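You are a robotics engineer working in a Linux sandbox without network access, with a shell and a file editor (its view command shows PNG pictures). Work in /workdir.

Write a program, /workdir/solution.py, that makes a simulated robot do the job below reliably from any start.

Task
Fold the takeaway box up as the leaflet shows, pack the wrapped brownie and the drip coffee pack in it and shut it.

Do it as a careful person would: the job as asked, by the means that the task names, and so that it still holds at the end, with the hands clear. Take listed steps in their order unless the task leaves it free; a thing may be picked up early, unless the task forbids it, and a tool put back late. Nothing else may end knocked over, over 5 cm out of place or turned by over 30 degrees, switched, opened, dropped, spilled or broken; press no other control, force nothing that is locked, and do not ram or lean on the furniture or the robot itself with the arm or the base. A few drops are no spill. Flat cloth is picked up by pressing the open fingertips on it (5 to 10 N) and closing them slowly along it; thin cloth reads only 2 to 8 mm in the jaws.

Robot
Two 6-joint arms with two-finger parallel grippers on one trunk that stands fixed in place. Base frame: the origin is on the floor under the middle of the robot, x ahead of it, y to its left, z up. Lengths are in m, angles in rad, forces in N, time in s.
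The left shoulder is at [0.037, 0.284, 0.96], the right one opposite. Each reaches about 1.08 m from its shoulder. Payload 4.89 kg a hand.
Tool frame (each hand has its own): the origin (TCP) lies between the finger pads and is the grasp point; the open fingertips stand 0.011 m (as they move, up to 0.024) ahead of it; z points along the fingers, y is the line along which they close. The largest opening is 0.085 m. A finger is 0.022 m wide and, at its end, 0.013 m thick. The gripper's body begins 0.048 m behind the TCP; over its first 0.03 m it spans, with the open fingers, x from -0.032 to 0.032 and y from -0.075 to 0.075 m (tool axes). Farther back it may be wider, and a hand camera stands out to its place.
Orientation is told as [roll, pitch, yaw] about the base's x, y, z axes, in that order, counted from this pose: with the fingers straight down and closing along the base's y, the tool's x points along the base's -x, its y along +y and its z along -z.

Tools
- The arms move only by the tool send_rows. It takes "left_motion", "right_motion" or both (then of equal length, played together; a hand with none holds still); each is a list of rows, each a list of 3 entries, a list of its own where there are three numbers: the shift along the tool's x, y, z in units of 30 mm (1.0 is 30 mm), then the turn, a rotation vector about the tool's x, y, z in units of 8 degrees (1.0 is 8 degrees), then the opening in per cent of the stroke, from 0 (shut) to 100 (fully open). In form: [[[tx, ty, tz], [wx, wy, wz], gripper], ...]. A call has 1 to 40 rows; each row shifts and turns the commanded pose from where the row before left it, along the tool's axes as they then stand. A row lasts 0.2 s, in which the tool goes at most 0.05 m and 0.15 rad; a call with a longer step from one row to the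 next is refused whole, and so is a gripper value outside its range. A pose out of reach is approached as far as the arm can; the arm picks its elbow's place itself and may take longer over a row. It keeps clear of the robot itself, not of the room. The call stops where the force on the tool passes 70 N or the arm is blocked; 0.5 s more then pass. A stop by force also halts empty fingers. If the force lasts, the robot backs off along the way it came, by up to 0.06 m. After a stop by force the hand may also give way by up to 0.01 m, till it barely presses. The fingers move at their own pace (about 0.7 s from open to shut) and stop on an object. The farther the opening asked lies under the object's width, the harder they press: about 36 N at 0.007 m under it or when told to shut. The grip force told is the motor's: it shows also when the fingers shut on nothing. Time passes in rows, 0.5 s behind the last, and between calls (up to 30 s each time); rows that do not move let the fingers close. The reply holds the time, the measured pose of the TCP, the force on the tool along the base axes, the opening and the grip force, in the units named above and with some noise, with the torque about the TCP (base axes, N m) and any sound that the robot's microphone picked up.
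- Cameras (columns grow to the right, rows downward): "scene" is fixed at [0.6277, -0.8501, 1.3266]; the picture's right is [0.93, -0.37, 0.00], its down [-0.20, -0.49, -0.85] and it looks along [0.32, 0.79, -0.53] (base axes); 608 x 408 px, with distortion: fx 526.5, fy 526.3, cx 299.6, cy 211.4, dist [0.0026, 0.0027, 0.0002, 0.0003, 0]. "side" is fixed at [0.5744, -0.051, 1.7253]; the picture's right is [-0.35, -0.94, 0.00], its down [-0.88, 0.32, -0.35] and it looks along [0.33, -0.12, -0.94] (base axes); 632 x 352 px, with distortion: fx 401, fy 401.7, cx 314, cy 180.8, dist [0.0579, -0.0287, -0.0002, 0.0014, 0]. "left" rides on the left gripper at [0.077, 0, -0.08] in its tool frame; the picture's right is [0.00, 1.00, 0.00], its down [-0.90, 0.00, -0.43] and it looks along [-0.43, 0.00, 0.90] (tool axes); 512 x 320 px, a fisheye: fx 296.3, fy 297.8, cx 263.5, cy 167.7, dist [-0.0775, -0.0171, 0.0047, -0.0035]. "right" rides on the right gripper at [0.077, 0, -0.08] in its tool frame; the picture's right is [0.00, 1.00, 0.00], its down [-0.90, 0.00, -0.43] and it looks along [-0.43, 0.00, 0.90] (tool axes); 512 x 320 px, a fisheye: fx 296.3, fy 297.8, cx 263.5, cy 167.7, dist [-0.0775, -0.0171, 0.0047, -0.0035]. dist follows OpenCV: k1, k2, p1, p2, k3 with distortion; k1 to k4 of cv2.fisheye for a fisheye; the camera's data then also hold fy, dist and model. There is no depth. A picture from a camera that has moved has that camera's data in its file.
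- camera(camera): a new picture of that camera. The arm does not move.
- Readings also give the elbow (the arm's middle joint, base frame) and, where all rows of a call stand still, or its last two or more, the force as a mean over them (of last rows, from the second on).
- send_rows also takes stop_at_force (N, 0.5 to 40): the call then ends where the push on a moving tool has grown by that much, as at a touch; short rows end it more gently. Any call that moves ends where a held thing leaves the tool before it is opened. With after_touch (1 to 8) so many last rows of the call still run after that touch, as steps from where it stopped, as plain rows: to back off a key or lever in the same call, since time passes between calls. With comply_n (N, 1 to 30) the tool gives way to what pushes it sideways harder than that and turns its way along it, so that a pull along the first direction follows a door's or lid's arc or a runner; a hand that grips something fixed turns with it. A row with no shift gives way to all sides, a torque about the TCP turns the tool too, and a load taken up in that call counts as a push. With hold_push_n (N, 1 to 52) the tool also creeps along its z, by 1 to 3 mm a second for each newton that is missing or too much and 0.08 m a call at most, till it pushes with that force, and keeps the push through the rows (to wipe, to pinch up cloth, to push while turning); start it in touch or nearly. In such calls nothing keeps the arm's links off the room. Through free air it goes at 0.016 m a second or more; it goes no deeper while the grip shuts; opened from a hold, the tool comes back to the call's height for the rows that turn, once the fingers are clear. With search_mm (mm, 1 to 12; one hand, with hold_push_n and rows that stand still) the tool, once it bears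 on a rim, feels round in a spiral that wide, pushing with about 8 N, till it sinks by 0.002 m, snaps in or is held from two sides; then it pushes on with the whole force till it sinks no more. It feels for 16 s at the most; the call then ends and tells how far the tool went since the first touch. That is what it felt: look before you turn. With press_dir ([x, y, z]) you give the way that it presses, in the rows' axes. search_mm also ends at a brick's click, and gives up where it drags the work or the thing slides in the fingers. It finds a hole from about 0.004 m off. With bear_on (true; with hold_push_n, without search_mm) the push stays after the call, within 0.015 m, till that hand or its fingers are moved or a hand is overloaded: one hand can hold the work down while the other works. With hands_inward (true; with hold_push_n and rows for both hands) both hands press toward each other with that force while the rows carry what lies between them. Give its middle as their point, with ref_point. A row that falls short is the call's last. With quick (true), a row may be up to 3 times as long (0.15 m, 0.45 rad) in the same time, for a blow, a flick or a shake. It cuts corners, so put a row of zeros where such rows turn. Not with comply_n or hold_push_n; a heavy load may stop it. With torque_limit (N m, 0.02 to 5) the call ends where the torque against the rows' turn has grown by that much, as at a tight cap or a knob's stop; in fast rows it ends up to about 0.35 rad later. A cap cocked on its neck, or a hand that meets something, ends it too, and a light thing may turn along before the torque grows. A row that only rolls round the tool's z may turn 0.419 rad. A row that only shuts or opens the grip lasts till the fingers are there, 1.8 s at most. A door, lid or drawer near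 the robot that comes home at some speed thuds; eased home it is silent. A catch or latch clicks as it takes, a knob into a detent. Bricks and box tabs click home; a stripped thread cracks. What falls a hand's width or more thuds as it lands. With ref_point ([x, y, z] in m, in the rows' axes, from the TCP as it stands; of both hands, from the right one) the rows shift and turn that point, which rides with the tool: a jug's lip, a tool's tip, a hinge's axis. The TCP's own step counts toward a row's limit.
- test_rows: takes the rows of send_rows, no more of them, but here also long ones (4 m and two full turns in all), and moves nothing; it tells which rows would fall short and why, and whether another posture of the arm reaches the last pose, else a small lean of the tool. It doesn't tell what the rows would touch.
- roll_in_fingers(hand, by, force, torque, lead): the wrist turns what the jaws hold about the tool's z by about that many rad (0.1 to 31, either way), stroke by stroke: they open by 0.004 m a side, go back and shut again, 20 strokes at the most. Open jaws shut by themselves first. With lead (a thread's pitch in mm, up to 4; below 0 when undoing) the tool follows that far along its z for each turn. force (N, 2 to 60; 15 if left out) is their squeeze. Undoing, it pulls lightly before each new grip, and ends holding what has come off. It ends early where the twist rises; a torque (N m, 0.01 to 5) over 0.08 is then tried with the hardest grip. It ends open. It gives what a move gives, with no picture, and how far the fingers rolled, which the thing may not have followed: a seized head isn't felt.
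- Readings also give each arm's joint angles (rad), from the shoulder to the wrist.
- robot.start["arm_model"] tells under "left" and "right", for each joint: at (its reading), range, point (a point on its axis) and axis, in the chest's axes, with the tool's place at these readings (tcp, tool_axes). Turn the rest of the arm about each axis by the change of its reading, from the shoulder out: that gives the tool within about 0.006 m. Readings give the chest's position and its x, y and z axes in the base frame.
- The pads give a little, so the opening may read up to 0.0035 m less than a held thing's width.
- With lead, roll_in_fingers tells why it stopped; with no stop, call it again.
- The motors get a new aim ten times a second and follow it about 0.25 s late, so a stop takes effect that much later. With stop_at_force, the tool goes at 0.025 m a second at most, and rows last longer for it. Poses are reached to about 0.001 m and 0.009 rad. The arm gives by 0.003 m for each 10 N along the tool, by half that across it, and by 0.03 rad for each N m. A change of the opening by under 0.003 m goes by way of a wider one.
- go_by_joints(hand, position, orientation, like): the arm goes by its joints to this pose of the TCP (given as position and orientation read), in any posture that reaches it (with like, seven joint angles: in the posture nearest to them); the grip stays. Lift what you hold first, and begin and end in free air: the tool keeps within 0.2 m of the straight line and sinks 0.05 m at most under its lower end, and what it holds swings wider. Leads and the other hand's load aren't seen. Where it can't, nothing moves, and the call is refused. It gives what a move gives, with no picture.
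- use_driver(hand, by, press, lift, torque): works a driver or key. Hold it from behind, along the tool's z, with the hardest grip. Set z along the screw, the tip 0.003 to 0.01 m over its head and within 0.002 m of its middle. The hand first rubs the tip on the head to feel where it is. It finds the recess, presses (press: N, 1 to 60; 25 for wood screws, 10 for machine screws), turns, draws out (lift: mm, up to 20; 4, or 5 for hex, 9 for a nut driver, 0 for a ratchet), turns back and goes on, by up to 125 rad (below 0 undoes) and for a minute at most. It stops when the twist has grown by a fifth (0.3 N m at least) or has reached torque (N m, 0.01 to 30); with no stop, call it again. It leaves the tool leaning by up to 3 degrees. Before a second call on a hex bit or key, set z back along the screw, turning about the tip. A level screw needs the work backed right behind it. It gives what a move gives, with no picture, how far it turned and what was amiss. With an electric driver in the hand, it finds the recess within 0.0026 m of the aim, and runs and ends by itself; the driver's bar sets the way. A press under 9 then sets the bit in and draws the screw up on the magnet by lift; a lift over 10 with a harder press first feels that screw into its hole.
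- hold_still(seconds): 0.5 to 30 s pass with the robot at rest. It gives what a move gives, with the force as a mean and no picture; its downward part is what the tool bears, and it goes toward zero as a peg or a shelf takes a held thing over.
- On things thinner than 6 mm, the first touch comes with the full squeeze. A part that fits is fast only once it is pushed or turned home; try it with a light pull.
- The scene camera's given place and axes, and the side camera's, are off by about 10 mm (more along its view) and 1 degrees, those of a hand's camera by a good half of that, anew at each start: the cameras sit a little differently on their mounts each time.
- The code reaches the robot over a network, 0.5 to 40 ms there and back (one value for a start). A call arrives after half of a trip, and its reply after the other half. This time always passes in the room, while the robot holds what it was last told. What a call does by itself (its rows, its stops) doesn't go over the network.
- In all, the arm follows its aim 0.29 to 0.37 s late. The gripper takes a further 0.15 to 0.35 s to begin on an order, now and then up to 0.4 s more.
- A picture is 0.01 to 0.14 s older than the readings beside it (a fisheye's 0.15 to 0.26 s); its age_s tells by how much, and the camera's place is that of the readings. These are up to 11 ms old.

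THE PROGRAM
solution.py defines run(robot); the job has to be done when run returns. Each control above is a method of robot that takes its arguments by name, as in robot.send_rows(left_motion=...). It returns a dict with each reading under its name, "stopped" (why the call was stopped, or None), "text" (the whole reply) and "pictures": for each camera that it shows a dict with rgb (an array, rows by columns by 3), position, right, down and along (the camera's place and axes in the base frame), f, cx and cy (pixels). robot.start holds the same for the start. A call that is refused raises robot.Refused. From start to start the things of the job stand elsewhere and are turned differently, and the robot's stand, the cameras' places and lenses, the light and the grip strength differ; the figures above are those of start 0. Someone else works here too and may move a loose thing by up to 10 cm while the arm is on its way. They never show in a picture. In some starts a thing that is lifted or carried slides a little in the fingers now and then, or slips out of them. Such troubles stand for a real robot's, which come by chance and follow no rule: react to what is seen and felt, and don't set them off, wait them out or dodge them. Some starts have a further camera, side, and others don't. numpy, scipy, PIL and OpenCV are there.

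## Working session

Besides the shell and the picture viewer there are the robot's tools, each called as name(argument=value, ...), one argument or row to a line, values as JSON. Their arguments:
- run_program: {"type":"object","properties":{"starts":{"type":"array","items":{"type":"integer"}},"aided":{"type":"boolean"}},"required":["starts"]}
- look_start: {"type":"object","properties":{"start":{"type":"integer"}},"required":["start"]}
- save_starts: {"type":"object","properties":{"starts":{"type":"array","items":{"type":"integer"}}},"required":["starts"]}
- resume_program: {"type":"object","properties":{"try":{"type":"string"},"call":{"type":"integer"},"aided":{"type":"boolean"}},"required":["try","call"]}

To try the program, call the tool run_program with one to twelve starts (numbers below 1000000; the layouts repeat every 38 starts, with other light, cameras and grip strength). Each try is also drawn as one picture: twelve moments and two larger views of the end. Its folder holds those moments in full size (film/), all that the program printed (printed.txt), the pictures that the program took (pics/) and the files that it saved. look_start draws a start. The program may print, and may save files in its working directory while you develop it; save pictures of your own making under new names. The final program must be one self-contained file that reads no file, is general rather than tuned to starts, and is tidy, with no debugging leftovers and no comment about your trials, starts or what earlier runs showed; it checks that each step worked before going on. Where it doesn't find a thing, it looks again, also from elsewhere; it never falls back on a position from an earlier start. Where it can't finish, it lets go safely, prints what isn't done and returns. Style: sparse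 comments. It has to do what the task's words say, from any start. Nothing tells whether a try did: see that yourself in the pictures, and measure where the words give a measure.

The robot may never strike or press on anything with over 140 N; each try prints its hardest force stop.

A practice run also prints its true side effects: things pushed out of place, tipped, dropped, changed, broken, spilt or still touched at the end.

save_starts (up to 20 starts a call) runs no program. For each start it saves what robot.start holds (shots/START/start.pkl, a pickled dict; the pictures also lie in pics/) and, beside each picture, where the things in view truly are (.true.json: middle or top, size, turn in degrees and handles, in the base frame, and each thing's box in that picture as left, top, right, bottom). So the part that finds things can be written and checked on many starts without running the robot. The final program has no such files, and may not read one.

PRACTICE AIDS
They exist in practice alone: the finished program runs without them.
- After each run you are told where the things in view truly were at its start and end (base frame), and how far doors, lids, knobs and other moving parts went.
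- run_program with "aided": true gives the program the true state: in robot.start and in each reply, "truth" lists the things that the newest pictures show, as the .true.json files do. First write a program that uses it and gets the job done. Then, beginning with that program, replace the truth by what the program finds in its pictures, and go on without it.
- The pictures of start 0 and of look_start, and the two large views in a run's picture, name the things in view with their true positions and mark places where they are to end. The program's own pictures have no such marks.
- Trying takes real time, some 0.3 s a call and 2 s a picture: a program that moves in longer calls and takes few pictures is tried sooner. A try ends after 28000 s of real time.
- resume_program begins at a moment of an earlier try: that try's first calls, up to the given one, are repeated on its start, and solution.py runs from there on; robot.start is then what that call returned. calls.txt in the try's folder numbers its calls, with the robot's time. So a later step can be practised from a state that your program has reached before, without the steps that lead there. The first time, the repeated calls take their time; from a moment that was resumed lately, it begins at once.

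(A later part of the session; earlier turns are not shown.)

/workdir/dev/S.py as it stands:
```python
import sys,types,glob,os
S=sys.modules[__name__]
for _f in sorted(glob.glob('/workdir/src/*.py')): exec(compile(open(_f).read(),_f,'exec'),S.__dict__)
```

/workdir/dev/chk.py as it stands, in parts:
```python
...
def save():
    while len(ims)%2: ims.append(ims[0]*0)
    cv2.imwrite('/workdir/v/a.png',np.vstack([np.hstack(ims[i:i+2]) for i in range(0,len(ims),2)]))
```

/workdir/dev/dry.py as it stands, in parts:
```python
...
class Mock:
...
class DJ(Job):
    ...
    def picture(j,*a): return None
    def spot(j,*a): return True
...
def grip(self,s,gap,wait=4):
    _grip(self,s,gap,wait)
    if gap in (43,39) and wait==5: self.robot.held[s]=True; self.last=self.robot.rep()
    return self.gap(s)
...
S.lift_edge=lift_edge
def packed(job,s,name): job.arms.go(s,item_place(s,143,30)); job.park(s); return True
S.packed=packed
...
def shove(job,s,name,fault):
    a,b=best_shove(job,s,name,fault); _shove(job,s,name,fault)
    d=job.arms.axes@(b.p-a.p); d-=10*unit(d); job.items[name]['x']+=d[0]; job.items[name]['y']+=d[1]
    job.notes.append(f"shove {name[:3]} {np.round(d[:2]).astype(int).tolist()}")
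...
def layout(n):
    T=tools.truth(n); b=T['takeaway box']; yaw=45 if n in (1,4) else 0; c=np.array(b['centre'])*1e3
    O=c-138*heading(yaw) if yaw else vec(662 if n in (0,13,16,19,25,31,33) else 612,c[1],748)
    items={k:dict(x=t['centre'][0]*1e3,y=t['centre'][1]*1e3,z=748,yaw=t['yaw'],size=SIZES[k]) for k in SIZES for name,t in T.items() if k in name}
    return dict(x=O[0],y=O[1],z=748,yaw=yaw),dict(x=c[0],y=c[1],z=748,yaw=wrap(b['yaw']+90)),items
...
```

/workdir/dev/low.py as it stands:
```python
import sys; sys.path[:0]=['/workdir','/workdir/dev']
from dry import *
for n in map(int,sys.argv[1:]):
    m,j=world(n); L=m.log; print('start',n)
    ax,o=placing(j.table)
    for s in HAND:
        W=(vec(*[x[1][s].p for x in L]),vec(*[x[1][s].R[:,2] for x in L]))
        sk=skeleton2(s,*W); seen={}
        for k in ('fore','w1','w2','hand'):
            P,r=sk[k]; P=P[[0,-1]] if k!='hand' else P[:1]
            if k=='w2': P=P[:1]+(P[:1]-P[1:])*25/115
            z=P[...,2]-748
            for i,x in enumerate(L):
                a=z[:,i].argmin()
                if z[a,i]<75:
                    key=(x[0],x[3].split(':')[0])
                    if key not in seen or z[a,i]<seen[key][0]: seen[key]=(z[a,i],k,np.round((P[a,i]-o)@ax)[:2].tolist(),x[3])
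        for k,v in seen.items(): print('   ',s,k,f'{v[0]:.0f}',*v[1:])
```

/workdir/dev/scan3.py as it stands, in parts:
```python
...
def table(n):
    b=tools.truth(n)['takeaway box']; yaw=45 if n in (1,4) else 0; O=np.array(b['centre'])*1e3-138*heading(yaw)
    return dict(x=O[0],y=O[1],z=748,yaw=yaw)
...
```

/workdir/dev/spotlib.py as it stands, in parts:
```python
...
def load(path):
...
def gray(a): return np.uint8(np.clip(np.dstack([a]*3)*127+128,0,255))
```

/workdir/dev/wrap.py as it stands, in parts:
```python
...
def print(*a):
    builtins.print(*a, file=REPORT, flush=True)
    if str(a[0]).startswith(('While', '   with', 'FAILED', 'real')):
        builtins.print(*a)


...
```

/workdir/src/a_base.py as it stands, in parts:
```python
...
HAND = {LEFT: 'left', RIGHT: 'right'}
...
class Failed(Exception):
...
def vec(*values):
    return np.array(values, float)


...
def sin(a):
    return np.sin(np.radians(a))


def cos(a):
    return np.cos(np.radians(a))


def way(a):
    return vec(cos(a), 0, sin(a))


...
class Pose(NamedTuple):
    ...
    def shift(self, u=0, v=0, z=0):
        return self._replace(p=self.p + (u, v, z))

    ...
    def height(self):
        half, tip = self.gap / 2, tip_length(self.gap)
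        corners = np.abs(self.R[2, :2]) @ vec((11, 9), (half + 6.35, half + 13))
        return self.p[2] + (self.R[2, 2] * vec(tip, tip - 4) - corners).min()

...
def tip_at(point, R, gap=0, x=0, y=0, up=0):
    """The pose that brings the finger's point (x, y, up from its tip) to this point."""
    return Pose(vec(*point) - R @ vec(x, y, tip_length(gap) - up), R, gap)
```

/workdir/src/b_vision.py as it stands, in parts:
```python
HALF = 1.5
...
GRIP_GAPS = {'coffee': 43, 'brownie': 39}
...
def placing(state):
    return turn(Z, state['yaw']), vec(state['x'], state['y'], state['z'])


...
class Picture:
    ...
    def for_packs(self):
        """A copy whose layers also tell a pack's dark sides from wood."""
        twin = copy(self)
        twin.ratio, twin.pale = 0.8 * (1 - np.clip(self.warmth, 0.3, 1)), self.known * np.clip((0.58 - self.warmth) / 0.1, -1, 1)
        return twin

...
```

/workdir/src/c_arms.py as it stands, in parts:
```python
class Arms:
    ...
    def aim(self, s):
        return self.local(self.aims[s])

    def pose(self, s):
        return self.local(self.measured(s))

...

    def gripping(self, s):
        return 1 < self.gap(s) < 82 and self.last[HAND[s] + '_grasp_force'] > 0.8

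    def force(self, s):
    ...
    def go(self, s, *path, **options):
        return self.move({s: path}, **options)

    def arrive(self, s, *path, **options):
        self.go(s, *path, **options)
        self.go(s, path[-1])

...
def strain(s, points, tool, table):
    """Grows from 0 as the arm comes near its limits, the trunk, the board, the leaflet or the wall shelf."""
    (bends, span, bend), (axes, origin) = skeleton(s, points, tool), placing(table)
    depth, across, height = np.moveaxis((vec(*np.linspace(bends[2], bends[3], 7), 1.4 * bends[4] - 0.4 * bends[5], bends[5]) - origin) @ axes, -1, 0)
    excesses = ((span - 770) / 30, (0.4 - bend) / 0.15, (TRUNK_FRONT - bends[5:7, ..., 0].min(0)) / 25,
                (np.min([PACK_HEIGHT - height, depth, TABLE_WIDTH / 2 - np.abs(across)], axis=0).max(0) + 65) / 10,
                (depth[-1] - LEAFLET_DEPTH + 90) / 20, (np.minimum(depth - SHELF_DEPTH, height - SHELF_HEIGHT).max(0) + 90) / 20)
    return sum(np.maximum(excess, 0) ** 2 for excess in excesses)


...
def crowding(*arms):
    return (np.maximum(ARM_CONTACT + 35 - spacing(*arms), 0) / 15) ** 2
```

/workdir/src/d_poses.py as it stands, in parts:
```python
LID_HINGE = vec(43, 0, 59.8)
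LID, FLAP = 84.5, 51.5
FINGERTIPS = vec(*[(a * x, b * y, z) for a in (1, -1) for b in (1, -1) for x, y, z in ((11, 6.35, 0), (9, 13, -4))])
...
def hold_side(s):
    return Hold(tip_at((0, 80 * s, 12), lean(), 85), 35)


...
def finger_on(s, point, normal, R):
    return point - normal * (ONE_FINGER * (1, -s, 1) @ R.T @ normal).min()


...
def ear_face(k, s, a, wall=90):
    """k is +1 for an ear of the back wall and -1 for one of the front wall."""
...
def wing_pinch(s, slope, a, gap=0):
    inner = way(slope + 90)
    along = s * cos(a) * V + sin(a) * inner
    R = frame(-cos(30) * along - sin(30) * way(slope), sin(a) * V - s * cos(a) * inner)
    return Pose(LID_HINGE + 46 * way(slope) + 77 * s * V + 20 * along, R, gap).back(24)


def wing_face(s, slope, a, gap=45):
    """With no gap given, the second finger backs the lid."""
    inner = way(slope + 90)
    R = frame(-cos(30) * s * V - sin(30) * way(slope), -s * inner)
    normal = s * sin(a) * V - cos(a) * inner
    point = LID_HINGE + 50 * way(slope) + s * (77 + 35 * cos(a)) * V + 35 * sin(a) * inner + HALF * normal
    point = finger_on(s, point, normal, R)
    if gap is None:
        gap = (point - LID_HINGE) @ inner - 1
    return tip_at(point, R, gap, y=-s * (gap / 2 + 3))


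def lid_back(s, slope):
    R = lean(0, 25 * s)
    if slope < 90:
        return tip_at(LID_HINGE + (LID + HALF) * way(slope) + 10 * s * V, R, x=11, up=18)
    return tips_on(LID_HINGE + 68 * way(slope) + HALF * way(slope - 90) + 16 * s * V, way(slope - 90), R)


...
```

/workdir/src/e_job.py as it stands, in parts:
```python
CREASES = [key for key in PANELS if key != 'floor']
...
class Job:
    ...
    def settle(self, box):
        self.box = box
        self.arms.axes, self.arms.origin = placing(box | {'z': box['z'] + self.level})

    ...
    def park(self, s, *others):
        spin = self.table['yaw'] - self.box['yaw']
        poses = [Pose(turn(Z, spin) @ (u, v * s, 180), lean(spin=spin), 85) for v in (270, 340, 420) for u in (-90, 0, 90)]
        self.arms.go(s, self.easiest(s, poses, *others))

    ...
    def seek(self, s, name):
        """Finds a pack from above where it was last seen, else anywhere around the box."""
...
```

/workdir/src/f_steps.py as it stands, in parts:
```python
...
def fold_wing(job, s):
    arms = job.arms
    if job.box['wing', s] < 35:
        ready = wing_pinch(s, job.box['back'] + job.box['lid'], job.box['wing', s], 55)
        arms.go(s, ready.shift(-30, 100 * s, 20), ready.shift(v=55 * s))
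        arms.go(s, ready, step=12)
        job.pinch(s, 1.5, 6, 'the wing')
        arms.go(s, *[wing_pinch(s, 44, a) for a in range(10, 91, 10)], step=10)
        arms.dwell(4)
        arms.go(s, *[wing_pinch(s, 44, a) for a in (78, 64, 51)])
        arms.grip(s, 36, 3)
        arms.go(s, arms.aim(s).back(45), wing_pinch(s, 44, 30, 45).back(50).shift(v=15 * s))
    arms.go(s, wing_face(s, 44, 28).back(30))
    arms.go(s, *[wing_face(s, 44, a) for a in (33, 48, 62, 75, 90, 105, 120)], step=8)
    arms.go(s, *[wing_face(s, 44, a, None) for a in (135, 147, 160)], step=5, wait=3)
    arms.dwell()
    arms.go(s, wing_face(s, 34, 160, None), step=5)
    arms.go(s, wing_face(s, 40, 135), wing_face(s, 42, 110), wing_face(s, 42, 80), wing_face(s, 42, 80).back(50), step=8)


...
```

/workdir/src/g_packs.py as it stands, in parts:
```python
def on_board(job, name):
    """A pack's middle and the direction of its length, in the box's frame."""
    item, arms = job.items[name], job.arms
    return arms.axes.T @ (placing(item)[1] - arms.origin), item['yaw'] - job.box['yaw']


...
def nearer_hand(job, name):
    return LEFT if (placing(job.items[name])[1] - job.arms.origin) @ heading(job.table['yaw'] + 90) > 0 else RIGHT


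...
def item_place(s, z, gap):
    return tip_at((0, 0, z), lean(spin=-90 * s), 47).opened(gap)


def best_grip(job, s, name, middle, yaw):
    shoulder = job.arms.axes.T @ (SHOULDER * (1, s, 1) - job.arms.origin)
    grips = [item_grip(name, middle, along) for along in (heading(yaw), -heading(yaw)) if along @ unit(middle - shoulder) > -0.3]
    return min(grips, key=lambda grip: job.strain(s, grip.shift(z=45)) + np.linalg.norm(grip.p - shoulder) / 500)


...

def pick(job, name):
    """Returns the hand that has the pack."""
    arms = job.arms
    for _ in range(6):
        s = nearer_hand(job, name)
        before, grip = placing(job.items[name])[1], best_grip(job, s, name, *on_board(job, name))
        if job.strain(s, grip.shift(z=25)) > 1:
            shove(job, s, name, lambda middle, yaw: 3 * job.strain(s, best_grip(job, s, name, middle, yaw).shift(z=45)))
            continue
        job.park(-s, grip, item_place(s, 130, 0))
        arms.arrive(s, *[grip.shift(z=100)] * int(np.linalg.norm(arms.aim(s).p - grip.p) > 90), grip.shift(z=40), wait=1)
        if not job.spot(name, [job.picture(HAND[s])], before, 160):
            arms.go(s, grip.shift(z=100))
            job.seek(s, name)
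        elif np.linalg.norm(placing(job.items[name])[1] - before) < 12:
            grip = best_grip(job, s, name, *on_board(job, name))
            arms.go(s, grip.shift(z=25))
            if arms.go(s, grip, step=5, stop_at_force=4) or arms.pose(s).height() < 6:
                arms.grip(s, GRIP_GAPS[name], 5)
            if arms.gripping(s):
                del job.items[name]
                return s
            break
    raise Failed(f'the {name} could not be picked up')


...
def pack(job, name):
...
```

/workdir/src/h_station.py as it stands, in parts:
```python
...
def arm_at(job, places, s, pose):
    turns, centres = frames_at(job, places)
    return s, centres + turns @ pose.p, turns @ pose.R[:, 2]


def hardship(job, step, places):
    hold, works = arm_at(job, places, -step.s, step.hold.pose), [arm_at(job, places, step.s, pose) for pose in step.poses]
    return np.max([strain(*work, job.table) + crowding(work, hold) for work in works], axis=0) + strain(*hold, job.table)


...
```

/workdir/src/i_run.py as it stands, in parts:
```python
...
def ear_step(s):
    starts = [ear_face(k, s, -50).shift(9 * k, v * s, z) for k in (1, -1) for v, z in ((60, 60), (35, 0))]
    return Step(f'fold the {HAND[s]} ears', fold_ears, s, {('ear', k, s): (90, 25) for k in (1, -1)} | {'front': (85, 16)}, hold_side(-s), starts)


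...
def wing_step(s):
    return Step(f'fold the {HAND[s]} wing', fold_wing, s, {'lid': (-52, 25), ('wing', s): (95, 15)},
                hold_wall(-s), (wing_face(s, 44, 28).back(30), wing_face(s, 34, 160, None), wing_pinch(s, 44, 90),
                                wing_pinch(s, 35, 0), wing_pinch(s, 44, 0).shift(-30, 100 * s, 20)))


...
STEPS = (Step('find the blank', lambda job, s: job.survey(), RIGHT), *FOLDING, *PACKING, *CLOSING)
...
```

```bash
cd /workdir; cat > dev/land.py <<'E'
import sys; sys.path[:0]=['/workdir','/workdir/dev']
from dry import *
np.set_printoptions(precision=1,suppress=True,linewidth=200)
n=int(sys.argv[1]); m=Mock(); j=DJ(m); j.table,b,j.items=layout(n); j.settle(dict.fromkeys(CREASES,0)|b)
axes,origin=placing(j.table)
for i in map(int,sys.argv[2:]):
    st=STEPS[i]; print(st.words)
    for yaw in range(-50,51,10):
        G=[(d,a) for d in range(70,155,12) for a in range(-160,261,20) if d-44*cos(yaw)-88*abs(sin(yaw))>22]
        places=vec(*[(*(origin+axes@(d,a,0))[:2],j.table['yaw']+yaw) for d,a in G])
        h=hardship(j,st,places); k=h.argmin()
        hold=arm_at(j,places[[k]],-st.s,st.hold.pose); works=[arm_at(j,places[[k]],st.s,p) for p in st.poses]
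        print(f'  yaw {yaw}: best {h[k]:.1f} at {G[k]} n<1: {(h<1).sum()} hold {strain(*hold,j.table)[0]:.1f} strain',vec(*[strain(*w,j.table)[0] for w in works]),'crowd',vec(*[crowding(w,hold)[0] for w in works]))
E
python3 dev/land.py 1 4 9 10 11 12
```

```text
fold the left ears
  yaw -50: best 32.3 at (118, -120) n<1: 0 hold 0.0 strain [32.3 22.3  7.1  7.1] crowd [0. 0. 0. 0.]
  yaw -40: best 16.6 at (118, -160) n<1: 0 hold 0.0 strain [16.6 10.7  3.5  2.1] crowd [0. 0. 0. 0.]
  yaw -30: best 3.8 at (106, -160) n<1: 0 hold 0.0 strain [3.8 0.5 0.  0.2] crowd [0. 0. 0. 0.]
  yaw -20: best 6.4 at (130, -160) n<1: 0 hold 0.0 strain [6.4 0.  0.  1.3] crowd [0. 0. 0. 0.]
  yaw -10: best 2.3 at (94, -160) n<1: 0 hold 0.0 strain [2.2 1.4 0.  2.3] crowd [0. 0. 0. 0.]
  yaw 0: best 2.1 at (70, -60) n<1: 0 hold 0.0 strain [0.  1.9 0.1 2.1] crowd [0. 0. 0. 0.]
  yaw 10: best 2.0 at (154, 20) n<1: 0 hold 0.0 strain [0.6 2.  1.6 1.8] crowd [0. 0. 0. 0.]
  yaw 20: best 2.2 at (118, -120) n<1: 0 hold 0.0 strain [0.  2.2 0.  0. ] crowd [0.  0.  1.8 0. ]
  yaw 30: best 1.4 at (106, -160) n<1: 0 hold 0.0 strain [0.  1.1 0.  0. ] crowd [0.  0.  1.4 0. ]
  yaw 40: best 0.0 at (118, -100) n<1: 19 hold 0.0 strain [0. 0. 0. 0.] crowd [0. 0. 0. 0.]
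  yaw 50: best 0.0 at (142, -60) n<1: 16 hold 0.0 strain [0. 0. 0. 0.] crowd [0. 0. 0. 0.]
raise the left side
  yaw -50: best 3.8 at (118, 260) n<1: 0 hold 0.0 strain [0.1 3.8] crowd [0. 0.]
  yaw -40: best 1.9 at (118, 240) n<1: 0 hold 0.0 strain [0.  1.9] crowd [0. 0.]
  yaw -30: best 0.4 at (106, 260) n<1: 3 hold 0.0 strain [0.  0.4] crowd [0. 0.]
  yaw -20: best 0.0 at (94, 160) n<1: 61 hold 0.0 strain [0. 0.] crowd [0. 0.]
  yaw -10: best 0.0 at (82, -80) n<1: 133 hold 0.0 strain [0. 0.] crowd [0. 0.]
  yaw 0: best 0.0 at (70, -40) n<1: 150 hold 0.0 strain [0. 0.] crowd [0. 0.]
  yaw 10: best 0.0 at (82, 80) n<1: 116 hold 0.0 strain [0. 0.] crowd [0. 0.]
  yaw 20: best 0.0 at (106, 160) n<1: 54 hold 0.0 strain [0. 0.] crowd [0. 0.]
  yaw 30: best 0.1 at (154, 200) n<1: 14 hold 0.0 strain [0.  0.1] crowd [0.1 0. ]
  yaw 40: best 1.4 at (154, 220) n<1: 0 hold 0.0 strain [0.  1.2] crowd [1.4 0. ]
  yaw 50: best 4.0 at (154, 240) n<1: 0 hold 0.0 strain [0.  2.8] crowd [4. 0.]
lock the left side
  yaw -50: best 36.7 at (118, -160) n<1: 0 hold 0.0 strain [36.7 17.1  5.9] crowd [0. 0. 0.]
  yaw -40: best 17.0 at (118, -160) n<1: 0 hold 0.0 strain [17.   9.8  4.3] crowd [0. 0. 0.]
  yaw -30: best 15.0 at (106, 180) n<1: 0 hold 0.0 strain [10.6 15.   0. ] crowd [0. 0. 0.]
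  yaw -20: best 0.4 at (154, 240) n<1: 2 hold 0.0 strain [0.4 0.  0. ] crowd [0. 0. 0.]
  yaw -10: best 0.3 at (82, 0) n<1: 4 hold 0.0 strain [0.2 0.3 0. ] crowd [0. 0. 0.]
  yaw 0: best 0.0 at (130, 0) n<1: 19 hold 0.0 strain [0. 0. 0.] crowd [0. 0. 0.]
  yaw 10: best 1.4 at (154, 0) n<1: 0 hold 0.0 strain [1.4 0.  0. ] crowd [0. 0. 0.]
  yaw 20: best 7.1 at (94, -120) n<1: 0 hold 0.0 strain [1.2 7.1 0.2] crowd [0.  0.  2.9]
  yaw 30: best 5.5 at (130, -100) n<1: 0 hold 0.0 strain [3.1 5.5 0. ] crowd [0.  0.  5.1]
  yaw 40: best 9.9 at (154, -80) n<1: 0 hold 0.0 strain [4.9 3.2 0. ] crowd [5.  0.  7.9]
  yaw 50: best 14.1 at (154, -120) n<1: 0 hold 0.0 strain [1.2 0.1 1.5] crowd [11.1  0.  12.6]
fold the flap
  yaw -50: best 56.8 at (118, 0) n<1: 0 hold 0.0 strain [29.6 56.8] crowd [0. 0.]
  yaw -40: best 45.3 at (118, -80) n<1: 0 hold 0.0 strain [25.7 45.3] crowd [0. 0.]
  yaw -30: best 22.6 at (106, -140) n<1: 0 hold 0.0 strain [12.9 22.6] crowd [0. 0.]
  yaw -20: best 5.0 at (94, -160) n<1: 0 hold 0.0 strain [2.3 5. ] crowd [0. 0.]
  yaw -10: best 1.0 at (94, -160) n<1: 1 hold 0.0 strain [0. 1.] crowd [0. 0.]
  yaw 0: best 3.5 at (154, -160) n<1: 0 hold 0.0 strain [0.2 3.5] crowd [0. 0.]
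  yaw 10: best 1.0 at (82, -160) n<1: 0 hold 0.0 strain [1.  0.7] crowd [0. 0.]
  yaw 20: best 0.0 at (94, -160) n<1: 20 hold 0.0 strain [0. 0.] crowd [0. 0.]
  yaw 30: best 0.0 at (106, -160) n<1: 62 hold 0.0 strain [0. 0.] crowd [0. 0.]
  yaw 40: best 0.0 at (118, -160) n<1: 46 hold 0.0 strain [0. 0.] crowd [0. 0.]
  yaw 50: best 0.0 at (118, -160) n<1: 36 hold 0.0 strain [0. 0.] crowd [0. 0.]
fold the left wing
  yaw -50: best 77.9 at (118, -100) n<1: 0 hold 0.0 strain [73.5 30.6  0.8 48.9 77.9] crowd [0. 0. 0. 0. 0.]
  yaw -40: best 53.1 at (118, -140) n<1: 0 hold 0.0 strain [53.1 21.   3.6 33.7 51.5] crowd [0. 0. 0. 0. 0.]
  yaw -30: best 25.4 at (106, -160) n<1: 0 hold 0.0 strain [25.4  7.6  5.5 14.  21.1] crowd [0. 0. 0. 0. 0.]
  yaw -20: best 7.3 at (94, -160) n<1: 0 hold 0.0 strain [5.1 6.3 4.9 7.3 6.2] crowd [0. 0. 0. 0. 0.]
  yaw -10: best 13.9 at (106, -80) n<1: 0 hold 0.0 strain [ 5.9 12.4  0.  13.9 13.9] crowd [0. 0. 0. 0. 0.]
  yaw 0: best 11.1 at (70, 240) n<1: 0 hold 0.0 strain [ 7.1 11.1  0.   4.3 10.5] crowd [0. 0. 0. 0. 0.]
  yaw 10: best 10.4 at (154, 220) n<1: 0 hold 0.0 strain [ 4.4 10.4  0.   3.7  8.8] crowd [0. 0. 0. 0. 0.]
  yaw 20: best 7.3 at (106, 80) n<1: 0 hold 0.0 strain [2.6 6.3 0.  2.3 7.3] crowd [0. 0. 0. 0. 0.]
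  yaw 30: best 10.5 at (142, 60) n<1: 0 hold 0.0 strain [ 0.  10.5  0.   0.   9.4] crowd [0.  0.  0.3 0.  0. ]
  yaw 40: best 17.8 at (154, 60) n<1: 0 hold 0.0 strain [ 2.7 10.1  0.   0.  17.8] crowd [0.  0.  2.3 0.  0. ]
  yaw 50: best 22.6 at (130, 20) n<1: 0 hold 0.0 strain [ 6.5 22.5  0.  20.2 22.6] crowd [0.  0.  7.9 0.  0. ]
```

```bash
cd /workdir; python3 - <<'E'
import re
p='src/c_arms.py'; t=open(p).read()
t=t.replace('''.max(0) + 65) / 10,''','''.max(0) + 58) / 10,''')
open(p,'w').write(t)
p='src/d_poses.py'; t=open(p).read()
old=t[t.index('def wing_face'):t.index('def lid_back')]
new='''def wing_face(s, slope, a, gap=45):
    """With no gap given, the second finger backs the lid."""
    inner, R = way(slope + 90), wing_pinch(s, slope, WING_LEAD).R
    normal, crease = s * sin(a) * V - cos(a) * inner, LID_HINGE + 50 * way(slope) + 77 * s * V
    point = finger_on(s, crease + 35 * (s * cos(a) * V + sin(a) * inner) + HALF * normal, normal, R)
    if gap is None:
        gap = s * (crease - point) @ R[:, 1] - 1
    return tip_at(point, R, gap, y=-s * (gap / 2 + 3))


'''
t=t.replace(old,new).replace('LID, FLAP = 84.5, 51.5','LID, FLAP, WING_LEAD = 84.5, 51.5, 12')
open(p,'w').write(t)
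p='src/f_steps.py'; t=open(p).read()
t=t.replace("job.box['back'] + job.box['lid'], job.box['wing', s], 55)","job.box['back'] + job.box['lid'], max(job.box['wing', s], WING_LEAD), 55)")
t=t.replace("[wing_pinch(s, 44, a) for a in range(10, 91, 10)]","[wing_pinch(s, 44, a) for a in range(20, 91, 10)]")
open(p,'w').write(t)
p='src/i_run.py'; t=open(p).read()
t=t.replace("wing_pinch(s, 35, 0), wing_pinch(s, 44, 0).shift(-30, 100 * s, 20)))","wing_pinch(s, 35, WING_LEAD), wing_pinch(s, 44, WING_LEAD).shift(-30, 100 * s, 20)))")
t=t.replace("for v, z in ((60, 60), (35, 0))]","for v, z in ((60, 60), (35, 0))]\n    ends = [ear_face(k, s, 154) for k in (1, -1)]").replace("hold_side(-s), starts)","hold_side(-s), starts + ends)")
open(p,'w').write(t)
E
python3 -c "
import sys; sys.path[:0]=['dev']
from S import *
for s in HAND: print([round(wing_face(s,44,a,None).gap,1) for a in (135,147,160)], wing_face(s,44,160,None).p)"
python3 dev/land.py 1 4 12; python3 dev/low.py 1 4; python3 dev/dry.py 1 4
```

```text
[np.float64(32.6), np.float64(29.1), np.float64(23.4)] [ 81.68412208  69.66612384 108.81004287]
[np.float64(32.6), np.float64(29.1), np.float64(23.4)] [ 81.68412208 -69.66612384 108.81004287]
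fold the left ears
  yaw -50: best 32.3 at (118, -120) n<1: 0 hold 0.0 strain [32.3 22.3  7.1  7.1  0.   0. ] crowd [0. 0. 0. 0. 0. 0.]
  yaw -40: best 16.6 at (118, -160) n<1: 0 hold 0.0 strain [16.6 10.7  3.5  2.1  0.   0. ] crowd [0. 0. 0. 0. 0. 0.]
  yaw -30: best 3.8 at (106, -160) n<1: 0 hold 0.0 strain [3.8 0.5 0.  0.  0.  0. ] crowd [0. 0. 0. 0. 0. 0.]
  yaw -20: best 6.4 at (130, -160) n<1: 0 hold 0.0 strain [6.4 0.  0.  0.2 0.  0. ] crowd [0. 0. 0. 0. 0. 0.]
  yaw -10: best 1.4 at (82, -160) n<1: 0 hold 0.0 strain [1.4 0.8 0.  0.7 0.  0. ] crowd [0. 0. 0. 0. 0. 0.]
  yaw 0: best 0.6 at (70, -60) n<1: 24 hold 0.0 strain [0.  0.5 0.1 0.6 0.  0. ] crowd [0. 0. 0. 0. 0. 0.]
  yaw 10: best 0.7 at (118, -40) n<1: 44 hold 0.0 strain [0.  0.7 0.3 0.2 0.  0. ] crowd [0. 0. 0. 0. 0. 0.]
  yaw 20: best 0.6 at (130, -80) n<1: 20 hold 0.0 strain [0.  0.6 0.  0.  0.  0. ] crowd [0.  0.  0.2 0.  0.  0. ]
  yaw 30: best 1.2 at (154, -160) n<1: 0 hold 0.0 strain [0.  0.2 0.  0.  0.  0. ] crowd [0.  0.  1.2 0.  0.  0. ]
  yaw 40: best 0.0 at (118, -120) n<1: 19 hold 0.0 strain [0. 0. 0. 0. 0. 0.] crowd [0. 0. 0. 0. 0. 0.]
  yaw 50: best 0.0 at (142, -60) n<1: 16 hold 0.0 strain [0. 0. 0. 0. 0. 0.] crowd [0. 0. 0. 0. 0. 0.]
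fold the left wing
  yaw -50: best 55.6 at (118, -140) n<1: 0 hold 0.0 strain [53.9 23.3  4.9 34.  55.6] crowd [0. 0. 0. 0. 0.]
  yaw -40: best 34.3 at (118, -160) n<1: 0 hold 0.0 strain [34.3 13.   6.6 19.7 33.6] crowd [0. 0. 0. 0. 0.]
  yaw -30: best 16.5 at (106, -160) n<1: 0 hold 0.0 strain [11.8  1.9  5.5  5.1 16.5] crowd [0. 0. 0. 0. 0.]
  yaw -20: best 8.9 at (94, -160) n<1: 0 hold 0.0 strain [1.7 0.  4.9 0.  8.9] crowd [0. 0. 0. 0. 0.]
  yaw -10: best 4.7 at (106, -160) n<1: 0 hold 0.0 strain [4.7 0.  4.5 0.  4. ] crowd [0. 0. 0. 0. 0.]
  yaw 0: best 1.0 at (70, -120) n<1: 1 hold 0.0 strain [1.  0.7 0.9 0.9 0. ] crowd [0. 0. 0. 0. 0.]
  yaw 10: best 0.1 at (82, -80) n<1: 17 hold 0.0 strain [0.  0.  0.  0.1 0. ] crowd [0. 0. 0. 0. 0.]
  yaw 20: best 0.1 at (118, -20) n<1: 31 hold 0.0 strain [0.  0.1 0.  0.  0. ] crowd [0.  0.  0.1 0.  0. ]
  yaw 30: best 1.2 at (154, -20) n<1: 0 hold 0.0 strain [0.  0.  0.  0.  0.4] crowd [0.  0.  1.2 0.  0. ]
  yaw 40: best 4.3 at (154, -20) n<1: 0 hold 0.0 strain [0.  0.  0.  0.  3.5] crowd [0.  0.  4.3 0.  0. ]
  yaw 50: best 8.5 at (154, -20) n<1: 0 hold 0.0 strain [0.4 0.  0.  0.  6.8] crowd [0.  0.  8.5 0.  0. ]
start 1
    1 ('lock the left side', 'lock_side') 18 w2 [126.0, 518.0] lock_side:135
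    1 ('fold the left ears', 'fold_ear') 65 w2 [136.0, 351.0] fold_ear:88
start 4
    1 ('lock the left side', 'lock_side') 24 w2 [103.0, 559.0] lock_side:135
    1 ('fold the left ears', 'fold_ear') 65 w2 [17.0, 495.0] fold_ear:88
start 1 10s calls 393 sim 868 shove cof [46, -66] | shove bro [-14, 53] | lift the lid:[130, 20],-50T | fold the left ea:[82, -60],4T | fold the right e:[82, 40],-8T | fold the flap:[106, 40],28W | fold the left wi:[94, -20],16W | fold the right w:[106, 60],-26W | shove bro [-57, -57]
     lift the lid shove:60 (-1,) strain 1.9 clear 111 ('hand', 'elbow')
     fold the flap fold_flap:169 (1,) strain 2.1 clear 182 ('hand', 'w2')
     swing the lid over press:209 (1,) strain 1.5 clear 367 ('hand', 'w2')
     square the box press:209 (1,) strain 1.5 clear 378 ('hand', 'w2')
start 4 7s calls 361 sim 799 lift the lid:[82, 40],-8T | raise the back w:[142, 0],-50T | fold the left ea:[82, 80],-8T | fold the flap:[94, 80],16W | fold the right w:[106, 120],-20W
```

```bash
cd /workdir; for r in runs/07[35]_start*; do echo $r; grep -E "pick:|pack:|let_go" $r/log.txt | awk '{print}' | grep -E "grip:[0-9]+<pick|pack:[0-9]+" | sed -E 's/.*\* p=\S+ h=(\S+) g=(\S+).*/\2/' | tr '\n' ' '; echo; done
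```

```text
runs/073_start1

runs/073_start12
85.0/0 85.1/0 74.9/0 74.9/0 74.9/0 74.9/0 47.7/16 47.7/16 47.7/16 47.7/16 51.5/0 51.5/0 29.5/0 29.5/0 85.1/0 85.1/0 85.1/0 74.9/0 74.9/0 74.9/0 74.9/0 42.8/2 40.2/1 40.9/0 30.0/0 85.1/0 85.3/0 85.1/0 75.0/0 75.0/0 85.1/0 75.0/0 75.0/0 75.0/0 75.0/0 40.9/2 40.9/1 40.9/2 40.9/1 49.6/0 49.6/0 29.5/0 29.5/0 84.9/0 
runs/073_start13

runs/073_start16
85.2/0 85.0/0 74.7/0 74.7/0 74.7/0 74.7/0 47.6/9 47.6/10 47.6/9 47.6/9 52.0/0 52.0/0 30.0/0 30.0/0 84.9/0 85.0/0 84.9/0 74.6/0 74.6/0 74.6/0 74.6/0 42.1/2 42.1/2 42.1/2 42.1/2 49.7/0 49.7/0 29.7/0 29.7/0 85.2/0 
runs/073_start21

runs/073_start25
84.8/0 85.0/0 74.6/0 74.6/0 74.6/0 74.6/0 47.3/20 47.3/20 47.3/20 47.3/20 52.2/0 52.2/0 30.2/0 30.2/0 85.3/0 85.0/0 85.3/0 74.8/0 74.8/0 74.8/0 74.8/0 41.4/2 41.4/2 41.4/2 41.4/1 50.4/0 50.4/0 30.4/0 30.4/0 85.0/0 
runs/073_start4
84.9/0 84.8/0 74.7/0 74.7/0 74.7/0 74.7/0 47.5/11 47.5/10 47.5/11 47.5/11 52.0/0 52.0/0 30.0/0 30.0/0 85.3/0 84.9/0 85.3/0 74.9/0 75.3/0 74.7/0 74.7/0 42.0/2 42.0/1 42.0/1 42.0/1 49.5/0 49.5/0 29.5/0 29.5/0 84.7/0 
runs/073_start8
84.7/0 85.1/0 74.9/0 74.9/0 74.9/0 74.9/0 47.6/12 47.6/12 47.6/12 47.6/12 52.2/0 52.2/0 30.1/0 30.1/0 85.2/0 85.1/0 85.2/0 75.3/0 75.3/0 75.3/0 75.3/0 42.3/2 42.1/2 42.1/2 42.1/1 42.1/2 42.1/2 50.0/0 50.0/0 30.2/0 30.2/0 85.2/0 
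runs/075_start1
85.3/0 85.2/0 75.0/0 75.0/0 75.0/0 75.0/0 47.8/12 47.8/11 47.8/12 47.8/11 52.0/0 52.0/0 30.0/0 30.0/0 85.0/0 85.2/0 85.0/0 75.2/0 75.2/0 75.2/0 85.3/0 85.0/0 75.4/0 75.4/0 75.4/0 85.1/0 85.0/0 75.2/0 75.2/0 75.2/0 85.1/0 85.0/0 75.1/0 75.1/0 75.1/0 85.1/0 85.0/0 75.4/0 75.4/0 75.4/0 85.2/0 85.2/0 85.0/0 75.3/0 75.3/0 75.3/0 85.4/0 85.0/0 75.1/0 75.1/0 75.1/0 85.3/0 85.0/0 75.1/0 75.1/0 75.1/0 85.0/0 85.0/0 75.0/0 75.0/0 75.0/0 85.1/0 85.0/0 75.0/0 75.0/0 75.0/0 85.2/0 85.0/0 75.4/0 75.4/0 75.4/0 85.0/0 85.0/0 85.0/0 75.1/0 75.1/0 75.1/0 85.3/0 85.0/0 75.3/0 75.3/0 75.3/0 85.0/0 85.0/0 75.3/0 75.3/0 75.3/0 85.1/0 85.0/0 75.3/0 75.3/0 75.3/0 85.1/0 85.0/0 75.0/0 75.0/0 75.0/0 85.3/0 85.0/0 75.1/0 75.1/0 75.1/0 85.5/0 85.5/0 85.0/0 75.3/0 75.3/0 75.3/0 85.5/0 85.0/0 75.4/0 75.4/0 75.4/0 85.0/0 85.0/0 75.1/0 75.1/0 75.1/0 85.3/0 85.0/0 75.2/0 75.2/0 75.2/0 85.4/0 85.0/0 75.0/0 75.0/0 75.0/0 85.3/0 85.0/0 75.1/0 75.1/0 75.1/0 85.2/0 
runs/075_start10
85.4/0 85.1/0 75.3/0 75.3/0 75.3/0 75.3/0 47.7/18 47.7/17 47.7/17 47.7/17 52.9/0 52.9/0 29.5/0 29.5/0 85.0/0 85.1/0 85.0/0 74.9/0 74.9/0 85.0/0 74.9/0 74.9/0 74.9/0 74.9/0 40.1/3 40.1/3 40.1/3 40.1/3 49.9/0 49.9/0 30.1/0 30.1/0 85.3/0 
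runs/075_start13
85.6/0 85.0/0 75.3/0 75.3/0 75.3/0 75.3/0 47.7/20 47.7/20 47.7/20 47.7/20 52.4/0 52.4/0 30.3/0 30.3/0 84.6/0 85.0/0 84.6/0 75.0/0 75.0/0 75.0/0 75.0/0 39.8/1 39.8/1 39.8/1 30.0/0 84.8/0 
runs/075_start15
84.7/0 85.7/0 74.8/0 74.8/0 74.8/0 74.8/0 47.1/24 47.1/24 47.1/24 47.1/24 52.3/0 52.3/0 30.4/0 30.4/0 85.0/0 85.7/0 85.0/0 75.1/0 75.1/0 75.1/0 75.1/0 37.8/5 37.8/5 37.8/5 37.8/6 49.6/0 49.6/0 29.8/0 29.8/0 85.2/0 
runs/075_start17
85.2/0 85.1/0 75.2/0 75.2/0 75.2/0 75.2/0 47.7/15 47.7/16 47.7/16 47.7/16 51.9/0 51.9/0 29.5/0 29.5/0 85.4/0 85.1/0 85.4/0 74.9/0 74.9/0 74.9/0 74.9/0 42.4/9 40.3/3 40.0/3 40.0/3 40.0/3 50.1/0 50.1/0 30.3/0 30.3/0 85.2/0 
runs/075_start19
85.3/0 85.3/0 75.4/0 75.4/0 75.4/0 75.4/0 47.1/19 47.1/20 47.1/20 47.1/19 52.2/0 52.2/0 30.4/0 30.4/0 85.1/0 30.1/0 85.2/0 85.3/0 85.2/0 75.3/0 75.3/0 75.3/0 75.3/0 40.0/3 40.0/3 40.0/3 40.0/3 49.9/0 49.9/0 30.0/0 30.0/0 84.8/0 
runs/075_start21
85.0/0 85.4/0 75.1/0 75.1/0 75.1/0 75.1/0 47.3/18 47.3/18 47.3/17 47.3/17 52.5/0 52.5/0 29.6/0 29.6/0 85.1/0 85.4/0 85.1/0 75.2/0 75.2/0 75.2/0 75.2/0 40.0/3 40.0/3 40.0/3 40.0/2 50.2/0 50.2/0 29.7/0 29.7/0 85.0/0 
runs/075_start30
85.3/0 85.2/0 75.2/0 75.2/0 75.2/0 75.2/0 47.2/19 47.2/20 47.2/20 47.2/20 52.5/0 52.5/0 30.1/0 30.1/0 85.1/0 85.2/0 85.1/0 75.1/0 75.1/0 75.1/0 75.1/0 40.0/4 40.0/3 40.0/3 40.0/3 49.4/0 49.4/0 29.9/0 29.9/0 85.3/0 
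```

```bash
cd /workdir; cat dev/spotlib.py | head -40; cat dev/tspot.py; ls runs/075_start1/pics | grep png | tail -32 | tr '\n' ' '
```

```text
import sys,glob,pickle,json,os; sys.path[:0]=['/workdir','/workdir/dev']
import S,tools
from S import *
def load(path):
    d=pickle.load(open(path,'rb')); run=os.path.dirname(path); files={}
    for f in glob.glob(run+'/pics/*.json'):
        if 'true' not in f:
            j=json.load(open(f)); files[(os.path.basename(f).split('_')[1][:-5],)+tuple(np.round(j['position'],3)),int(os.path.basename(f).split('_')[0])]=f
    d['pictures']=[]; d['files']=[]
    for n,c,data,h in d['shots']:
        cands=[(np.linalg.norm(vec(*k[1:])-data['position']),abs(i-n*1.15),f) for (k,i),f in files.items() if k[0]==c and i>=n]
        good=[x for x in cands if x[0]<0.002]
        f=min(good,key=lambda x:x[1])[2].replace('.json','.png')
        data=dict(data,rgb=np.array(tools.Image.open(f).convert('RGB')))
        d['pictures'].append(S.Picture(c,data,d['mounts'],{s:Pose(*p) for s,p in h.items()})); d['files'].append(f); d['pictures'][-1].raw=data['rgb']
    return d
def true_item(d):
    t=[t for k,t in d['truth'].items() if isinstance(k,str) and d['name'] in k]
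    return dict(x=t[0]['centre'][0]*1e3,y=t[0]['centre'][1]*1e3,z=748,yaw=t[0]['yaw'],size=SIZES[d['name']]) if t else None
def gray(a): return np.uint8(np.clip(np.dstack([a]*3)*127+128,0,255))
import sys; sys.path[:0]=['/workdir/dev']
from spotlib import *
_s,_r=S.search,S.refine; info={}
def search(*a): r=_s(*a); info['score']=round(float(r[0]),2); return r
def refine(*a): r=_r(*a); info['share']=round(max(r[1]),2); return r
S.search,S.refine=search,refine
for f in sorted(sum((glob.glob(g) for g in sys.argv[1:]),[])):
    d=load(f); j=Job.__new__(Job); j.box=d['box']; j.items={}; info.clear()
    ok=j.spot(d['name'],d['pictures'],d['centre'],d['radius']); t=true_item(d); i=j.items.get(d['name'])
    vis=[round(float(np.mean(sample(p.known,p.project(item_shape(t)[0])[None]))),1) for p in d['pictures']] if t else None
    print(f[5:-4],d['ok'],ok,info,np.round([i['x']-t['x'],i['y']-t['y'],wrap(i['yaw']-t['yaw'],180)]).astype(int).tolist() if i and t else '', 'vis',max(vis) if vis else '')
634_scene.png 638_left.png 640_left.png 644_left.png 647_left.png 651_left.png 654_left.png 658_left.png 661_left.png 665_left.png 668_left.png 673_left.png 676_left.png 680_left.png 683_left.png 684_scene.png 688_left.png 690_left.png 694_left.png 697_left.png 701_left.png 704_left.png 708_left.png 711_left.png 715_left.png 718_left.png 722_left.png 726_left.png 730_left.png 733_left.png 734_scene.png 737_scene.png 
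```

```bash
cd /workdir; python3 dev/tspot.py 'runs/075_start1/spot_049*.pkl' 'runs/075_start1/spot_050*.pkl'; python3 - <<'E'
import sys; sys.path[:0]=['/workdir/dev']
from spotlib import *
d=load('runs/075_start1/spot_0497_brownie.pkl'); p=d['pictures'][0]; q=p.for_packs()
a=cv2.resize(p.raw,None,fx=1.55,fy=1.55); b=gray(q.pale); h=min(a.shape[0],b.shape[0])
tools.Image.fromarray(np.hstack([a[:h],b[:h]])).save('v/h1.png')
E
```

```text
075_start1/spot_0493_brownie True True {'score': 0.91, 'share': np.float64(0.48)} [-1, 3, 1] vis 1.0
075_start1/spot_0497_brownie False False {'score': 0.76, 'share': np.float64(0.3)}  vis 1.0
075_start1/spot_0500_brownie True True {'score': 0.87, 'share': np.float64(0.38)} [-2, -3, 0] vis 1.0
075_start1/spot_0504_brownie False False {'score': 0.75, 'share': np.float64(0.33)}  vis 1.0
075_start1/spot_0507_brownie True True {'score': 0.86, 'share': np.float64(0.43)} [-7, -4, 0] vis 1.0
```

View /workdir/v/h1.png

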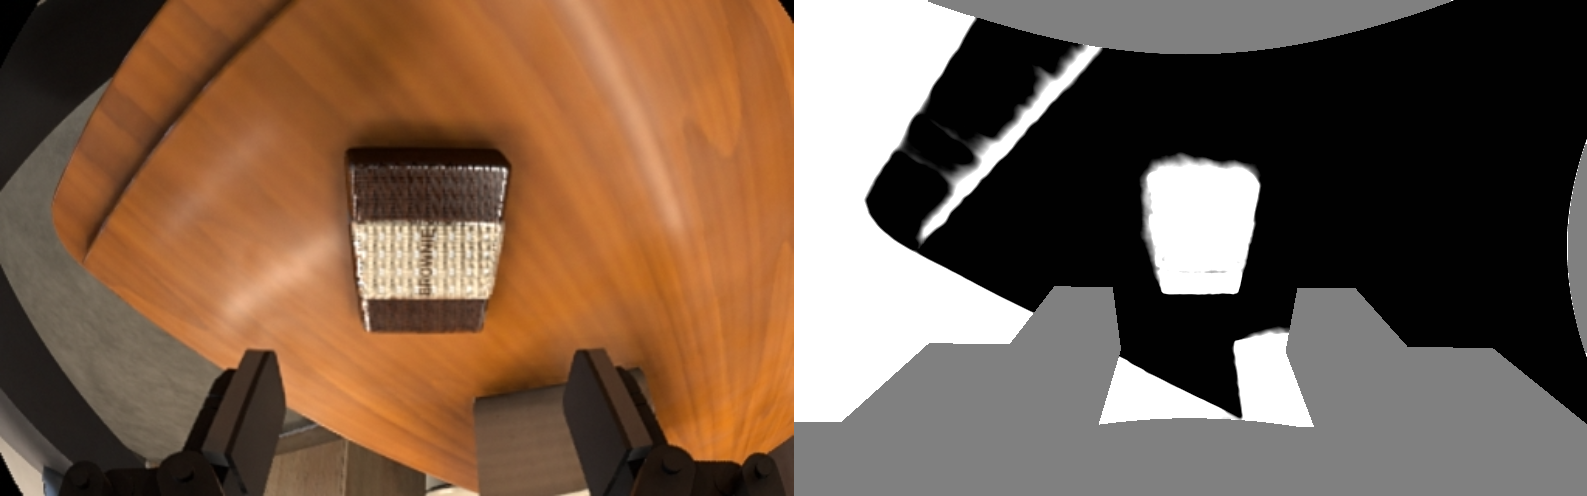

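```bash
cd /workdir; python3 - <<'E'
p='src/g_packs.py'; t=open(p).read()
old=t[t.index('def pick(job, name):'):t.index('def packed(')]
new='''def take(job, s, name):
    """Closes the fingers on a pack just firmly enough."""
    arms, grip = job.arms, best_grip(job, s, name, *on_board(job, name))
    arms.go(s, grip.shift(z=25))
    if arms.go(s, grip, step=5, stop_at_force=4) or arms.pose(s).height() < 6:
        for gap in GRIP_GAPS[name] - vec(0, 3.2, 6.4):
            arms.grip(s, gap, 5)
            if arms.squeeze(s) > 2.6:
                del job.items[name]
                return s
    raise Failed(f'the {name} was missed')


def pick(job, name):
    """Returns the hand that has the pack."""
    def stayed():
        return np.linalg.norm(placing(job.items[name])[1] - before) < 12

    arms, confirmed = job.arms, False
    for _ in range(6):
        s = nearer_hand(job, name)
        before, grip = placing(job.items[name])[1], best_grip(job, s, name, *on_board(job, name))
        if job.strain(s, grip.shift(z=25)) > 1:
            shove(job, s, name, lambda middle, yaw: 3 * job.strain(s, best_grip(job, s, name, middle, yaw).shift(z=45)))
            continue
        job.park(-s, grip, item_place(s, 130, 0))
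        arms.arrive(s, *[grip.shift(z=100)] * int(np.linalg.norm(arms.aim(s).p - grip.p) > 90), grip.shift(z=40), wait=1)
        if not (job.spot(name, [job.picture(HAND[s])], before, 160) or confirmed):
            arms.go(s, grip.shift(z=100))
            confirmed = job.seek(s, name) and stayed()
        elif stayed():
            return take(job, s, name)
    raise Failed(f'the {name} could not be picked up')


'''
t=t.replace(old,new); open(p,'w').write(t)
p='src/c_arms.py'; t=open(p).read()
t=t.replace('''    def gripping(self, s):
        return 1 < self.gap(s) < 82 and self.last[HAND[s] + '_grasp_force'] > 0.8
''','''    def squeeze(self, s):
        return self.last[HAND[s] + '_grasp_force']

    def gripping(self, s):
        return 1 < self.gap(s) < 82 and self.squeeze(s) > 0.8
''')
open(p,'w').write(t)
p='dev/dry.py'; t=open(p).read()
t=t.replace("if gap in (43,39) and wait==5","if round(gap) in (43,39) and wait==5")
open(p,'w').write(t)
E
grep -n "grasp_force\|g=" runs/075_start13/log.txt | tail -3 | cut -c1-200; cat dev/x3.py; grep -ho "g=[0-9.]*/[0-9]*" runs/075_start*/log.txt | awk -F'[=/]' '$2>80{c[$3]++} END{for(k in c) print k,c[k]}'
```

```text
433:490 t=974 lift:441<square_box:1132<do_step:1467 l* p=[-2,102,94] h=67.5 g=0.1/34 F=[0,-1,0] r p=[75,-9,129] h=104.3 g=0.0/35 F=[0,0,0] tL=85,wL=92,oL=90,iL=94,eFL=89,eBL=89,lid=92,back=90,flap=88,
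434:491 t=977 park:728<square_box:1133<do_step:1467 l* p=[-125,256,181] h=170.0 g=85.2/0 F=[1,0,0] r p=[75,-9,129] h=104.3 g=0.0/35 F=[0,0,0] lid=92,back=90,tR=85,wR=94,eBR=89,tL=85,iR=94,wL=92,eBL=89
435:492 t=981 look:781<look:1582<confirm:797 l p=[-125,257,181] h=170.1 g=85.2/0 F=[1,-1,1] r* p=[-26,-148,191] h=155.7 g=84.8/0 F=[0,0,0] tR=85,wR=94,oR=90,iR=94,eFR=89,eBR=89,lid=92,flap=88,front=90


def experiment(job, spy):
    arms = job.arms
    job.survey()
    name = 'brownie'
    s = nearer_hand(job, name)
    job.park(-s)
    job.seek(s, name)
    for _ in range(2):
        grip = best_grip(job, s, name, *on_board(job, name))
        arms.arrive(s, grip.shift(z=100), grip.shift(z=40), wait=1)
        job.spot(name, [job.picture(HAND[s])], placing(job.items[name])[1], 160)
    grip = best_grip(job, s, name, *on_board(job, name))
    arms.go(s, grip.shift(z=25))
    arms.go(s, grip, step=5, stop_at_force=4)
    G = (39.5, 38, 36.5, 35)[int([t for k, t in spy.truth.items() if 'brownie' in k][0]['centre'][0] * 1e3 // 20) % 4]
    arms.grip(s, G, 5)
    out = [G]
    for z in (0, 30, 0, -29):
        arms.go(s, arms.aim(s).shift(z=z), wait=3)
        out.append((round(arms.gap(s), 1), arms.last[HAND[s] + '_grasp_force']))
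    arms.grip(s, 70)
    arms.go(s, arms.aim(s).shift(z=80))
    builtins.print(out)
0 2192
1 444
2 481
3 185
4 114
5 26
6 1
```

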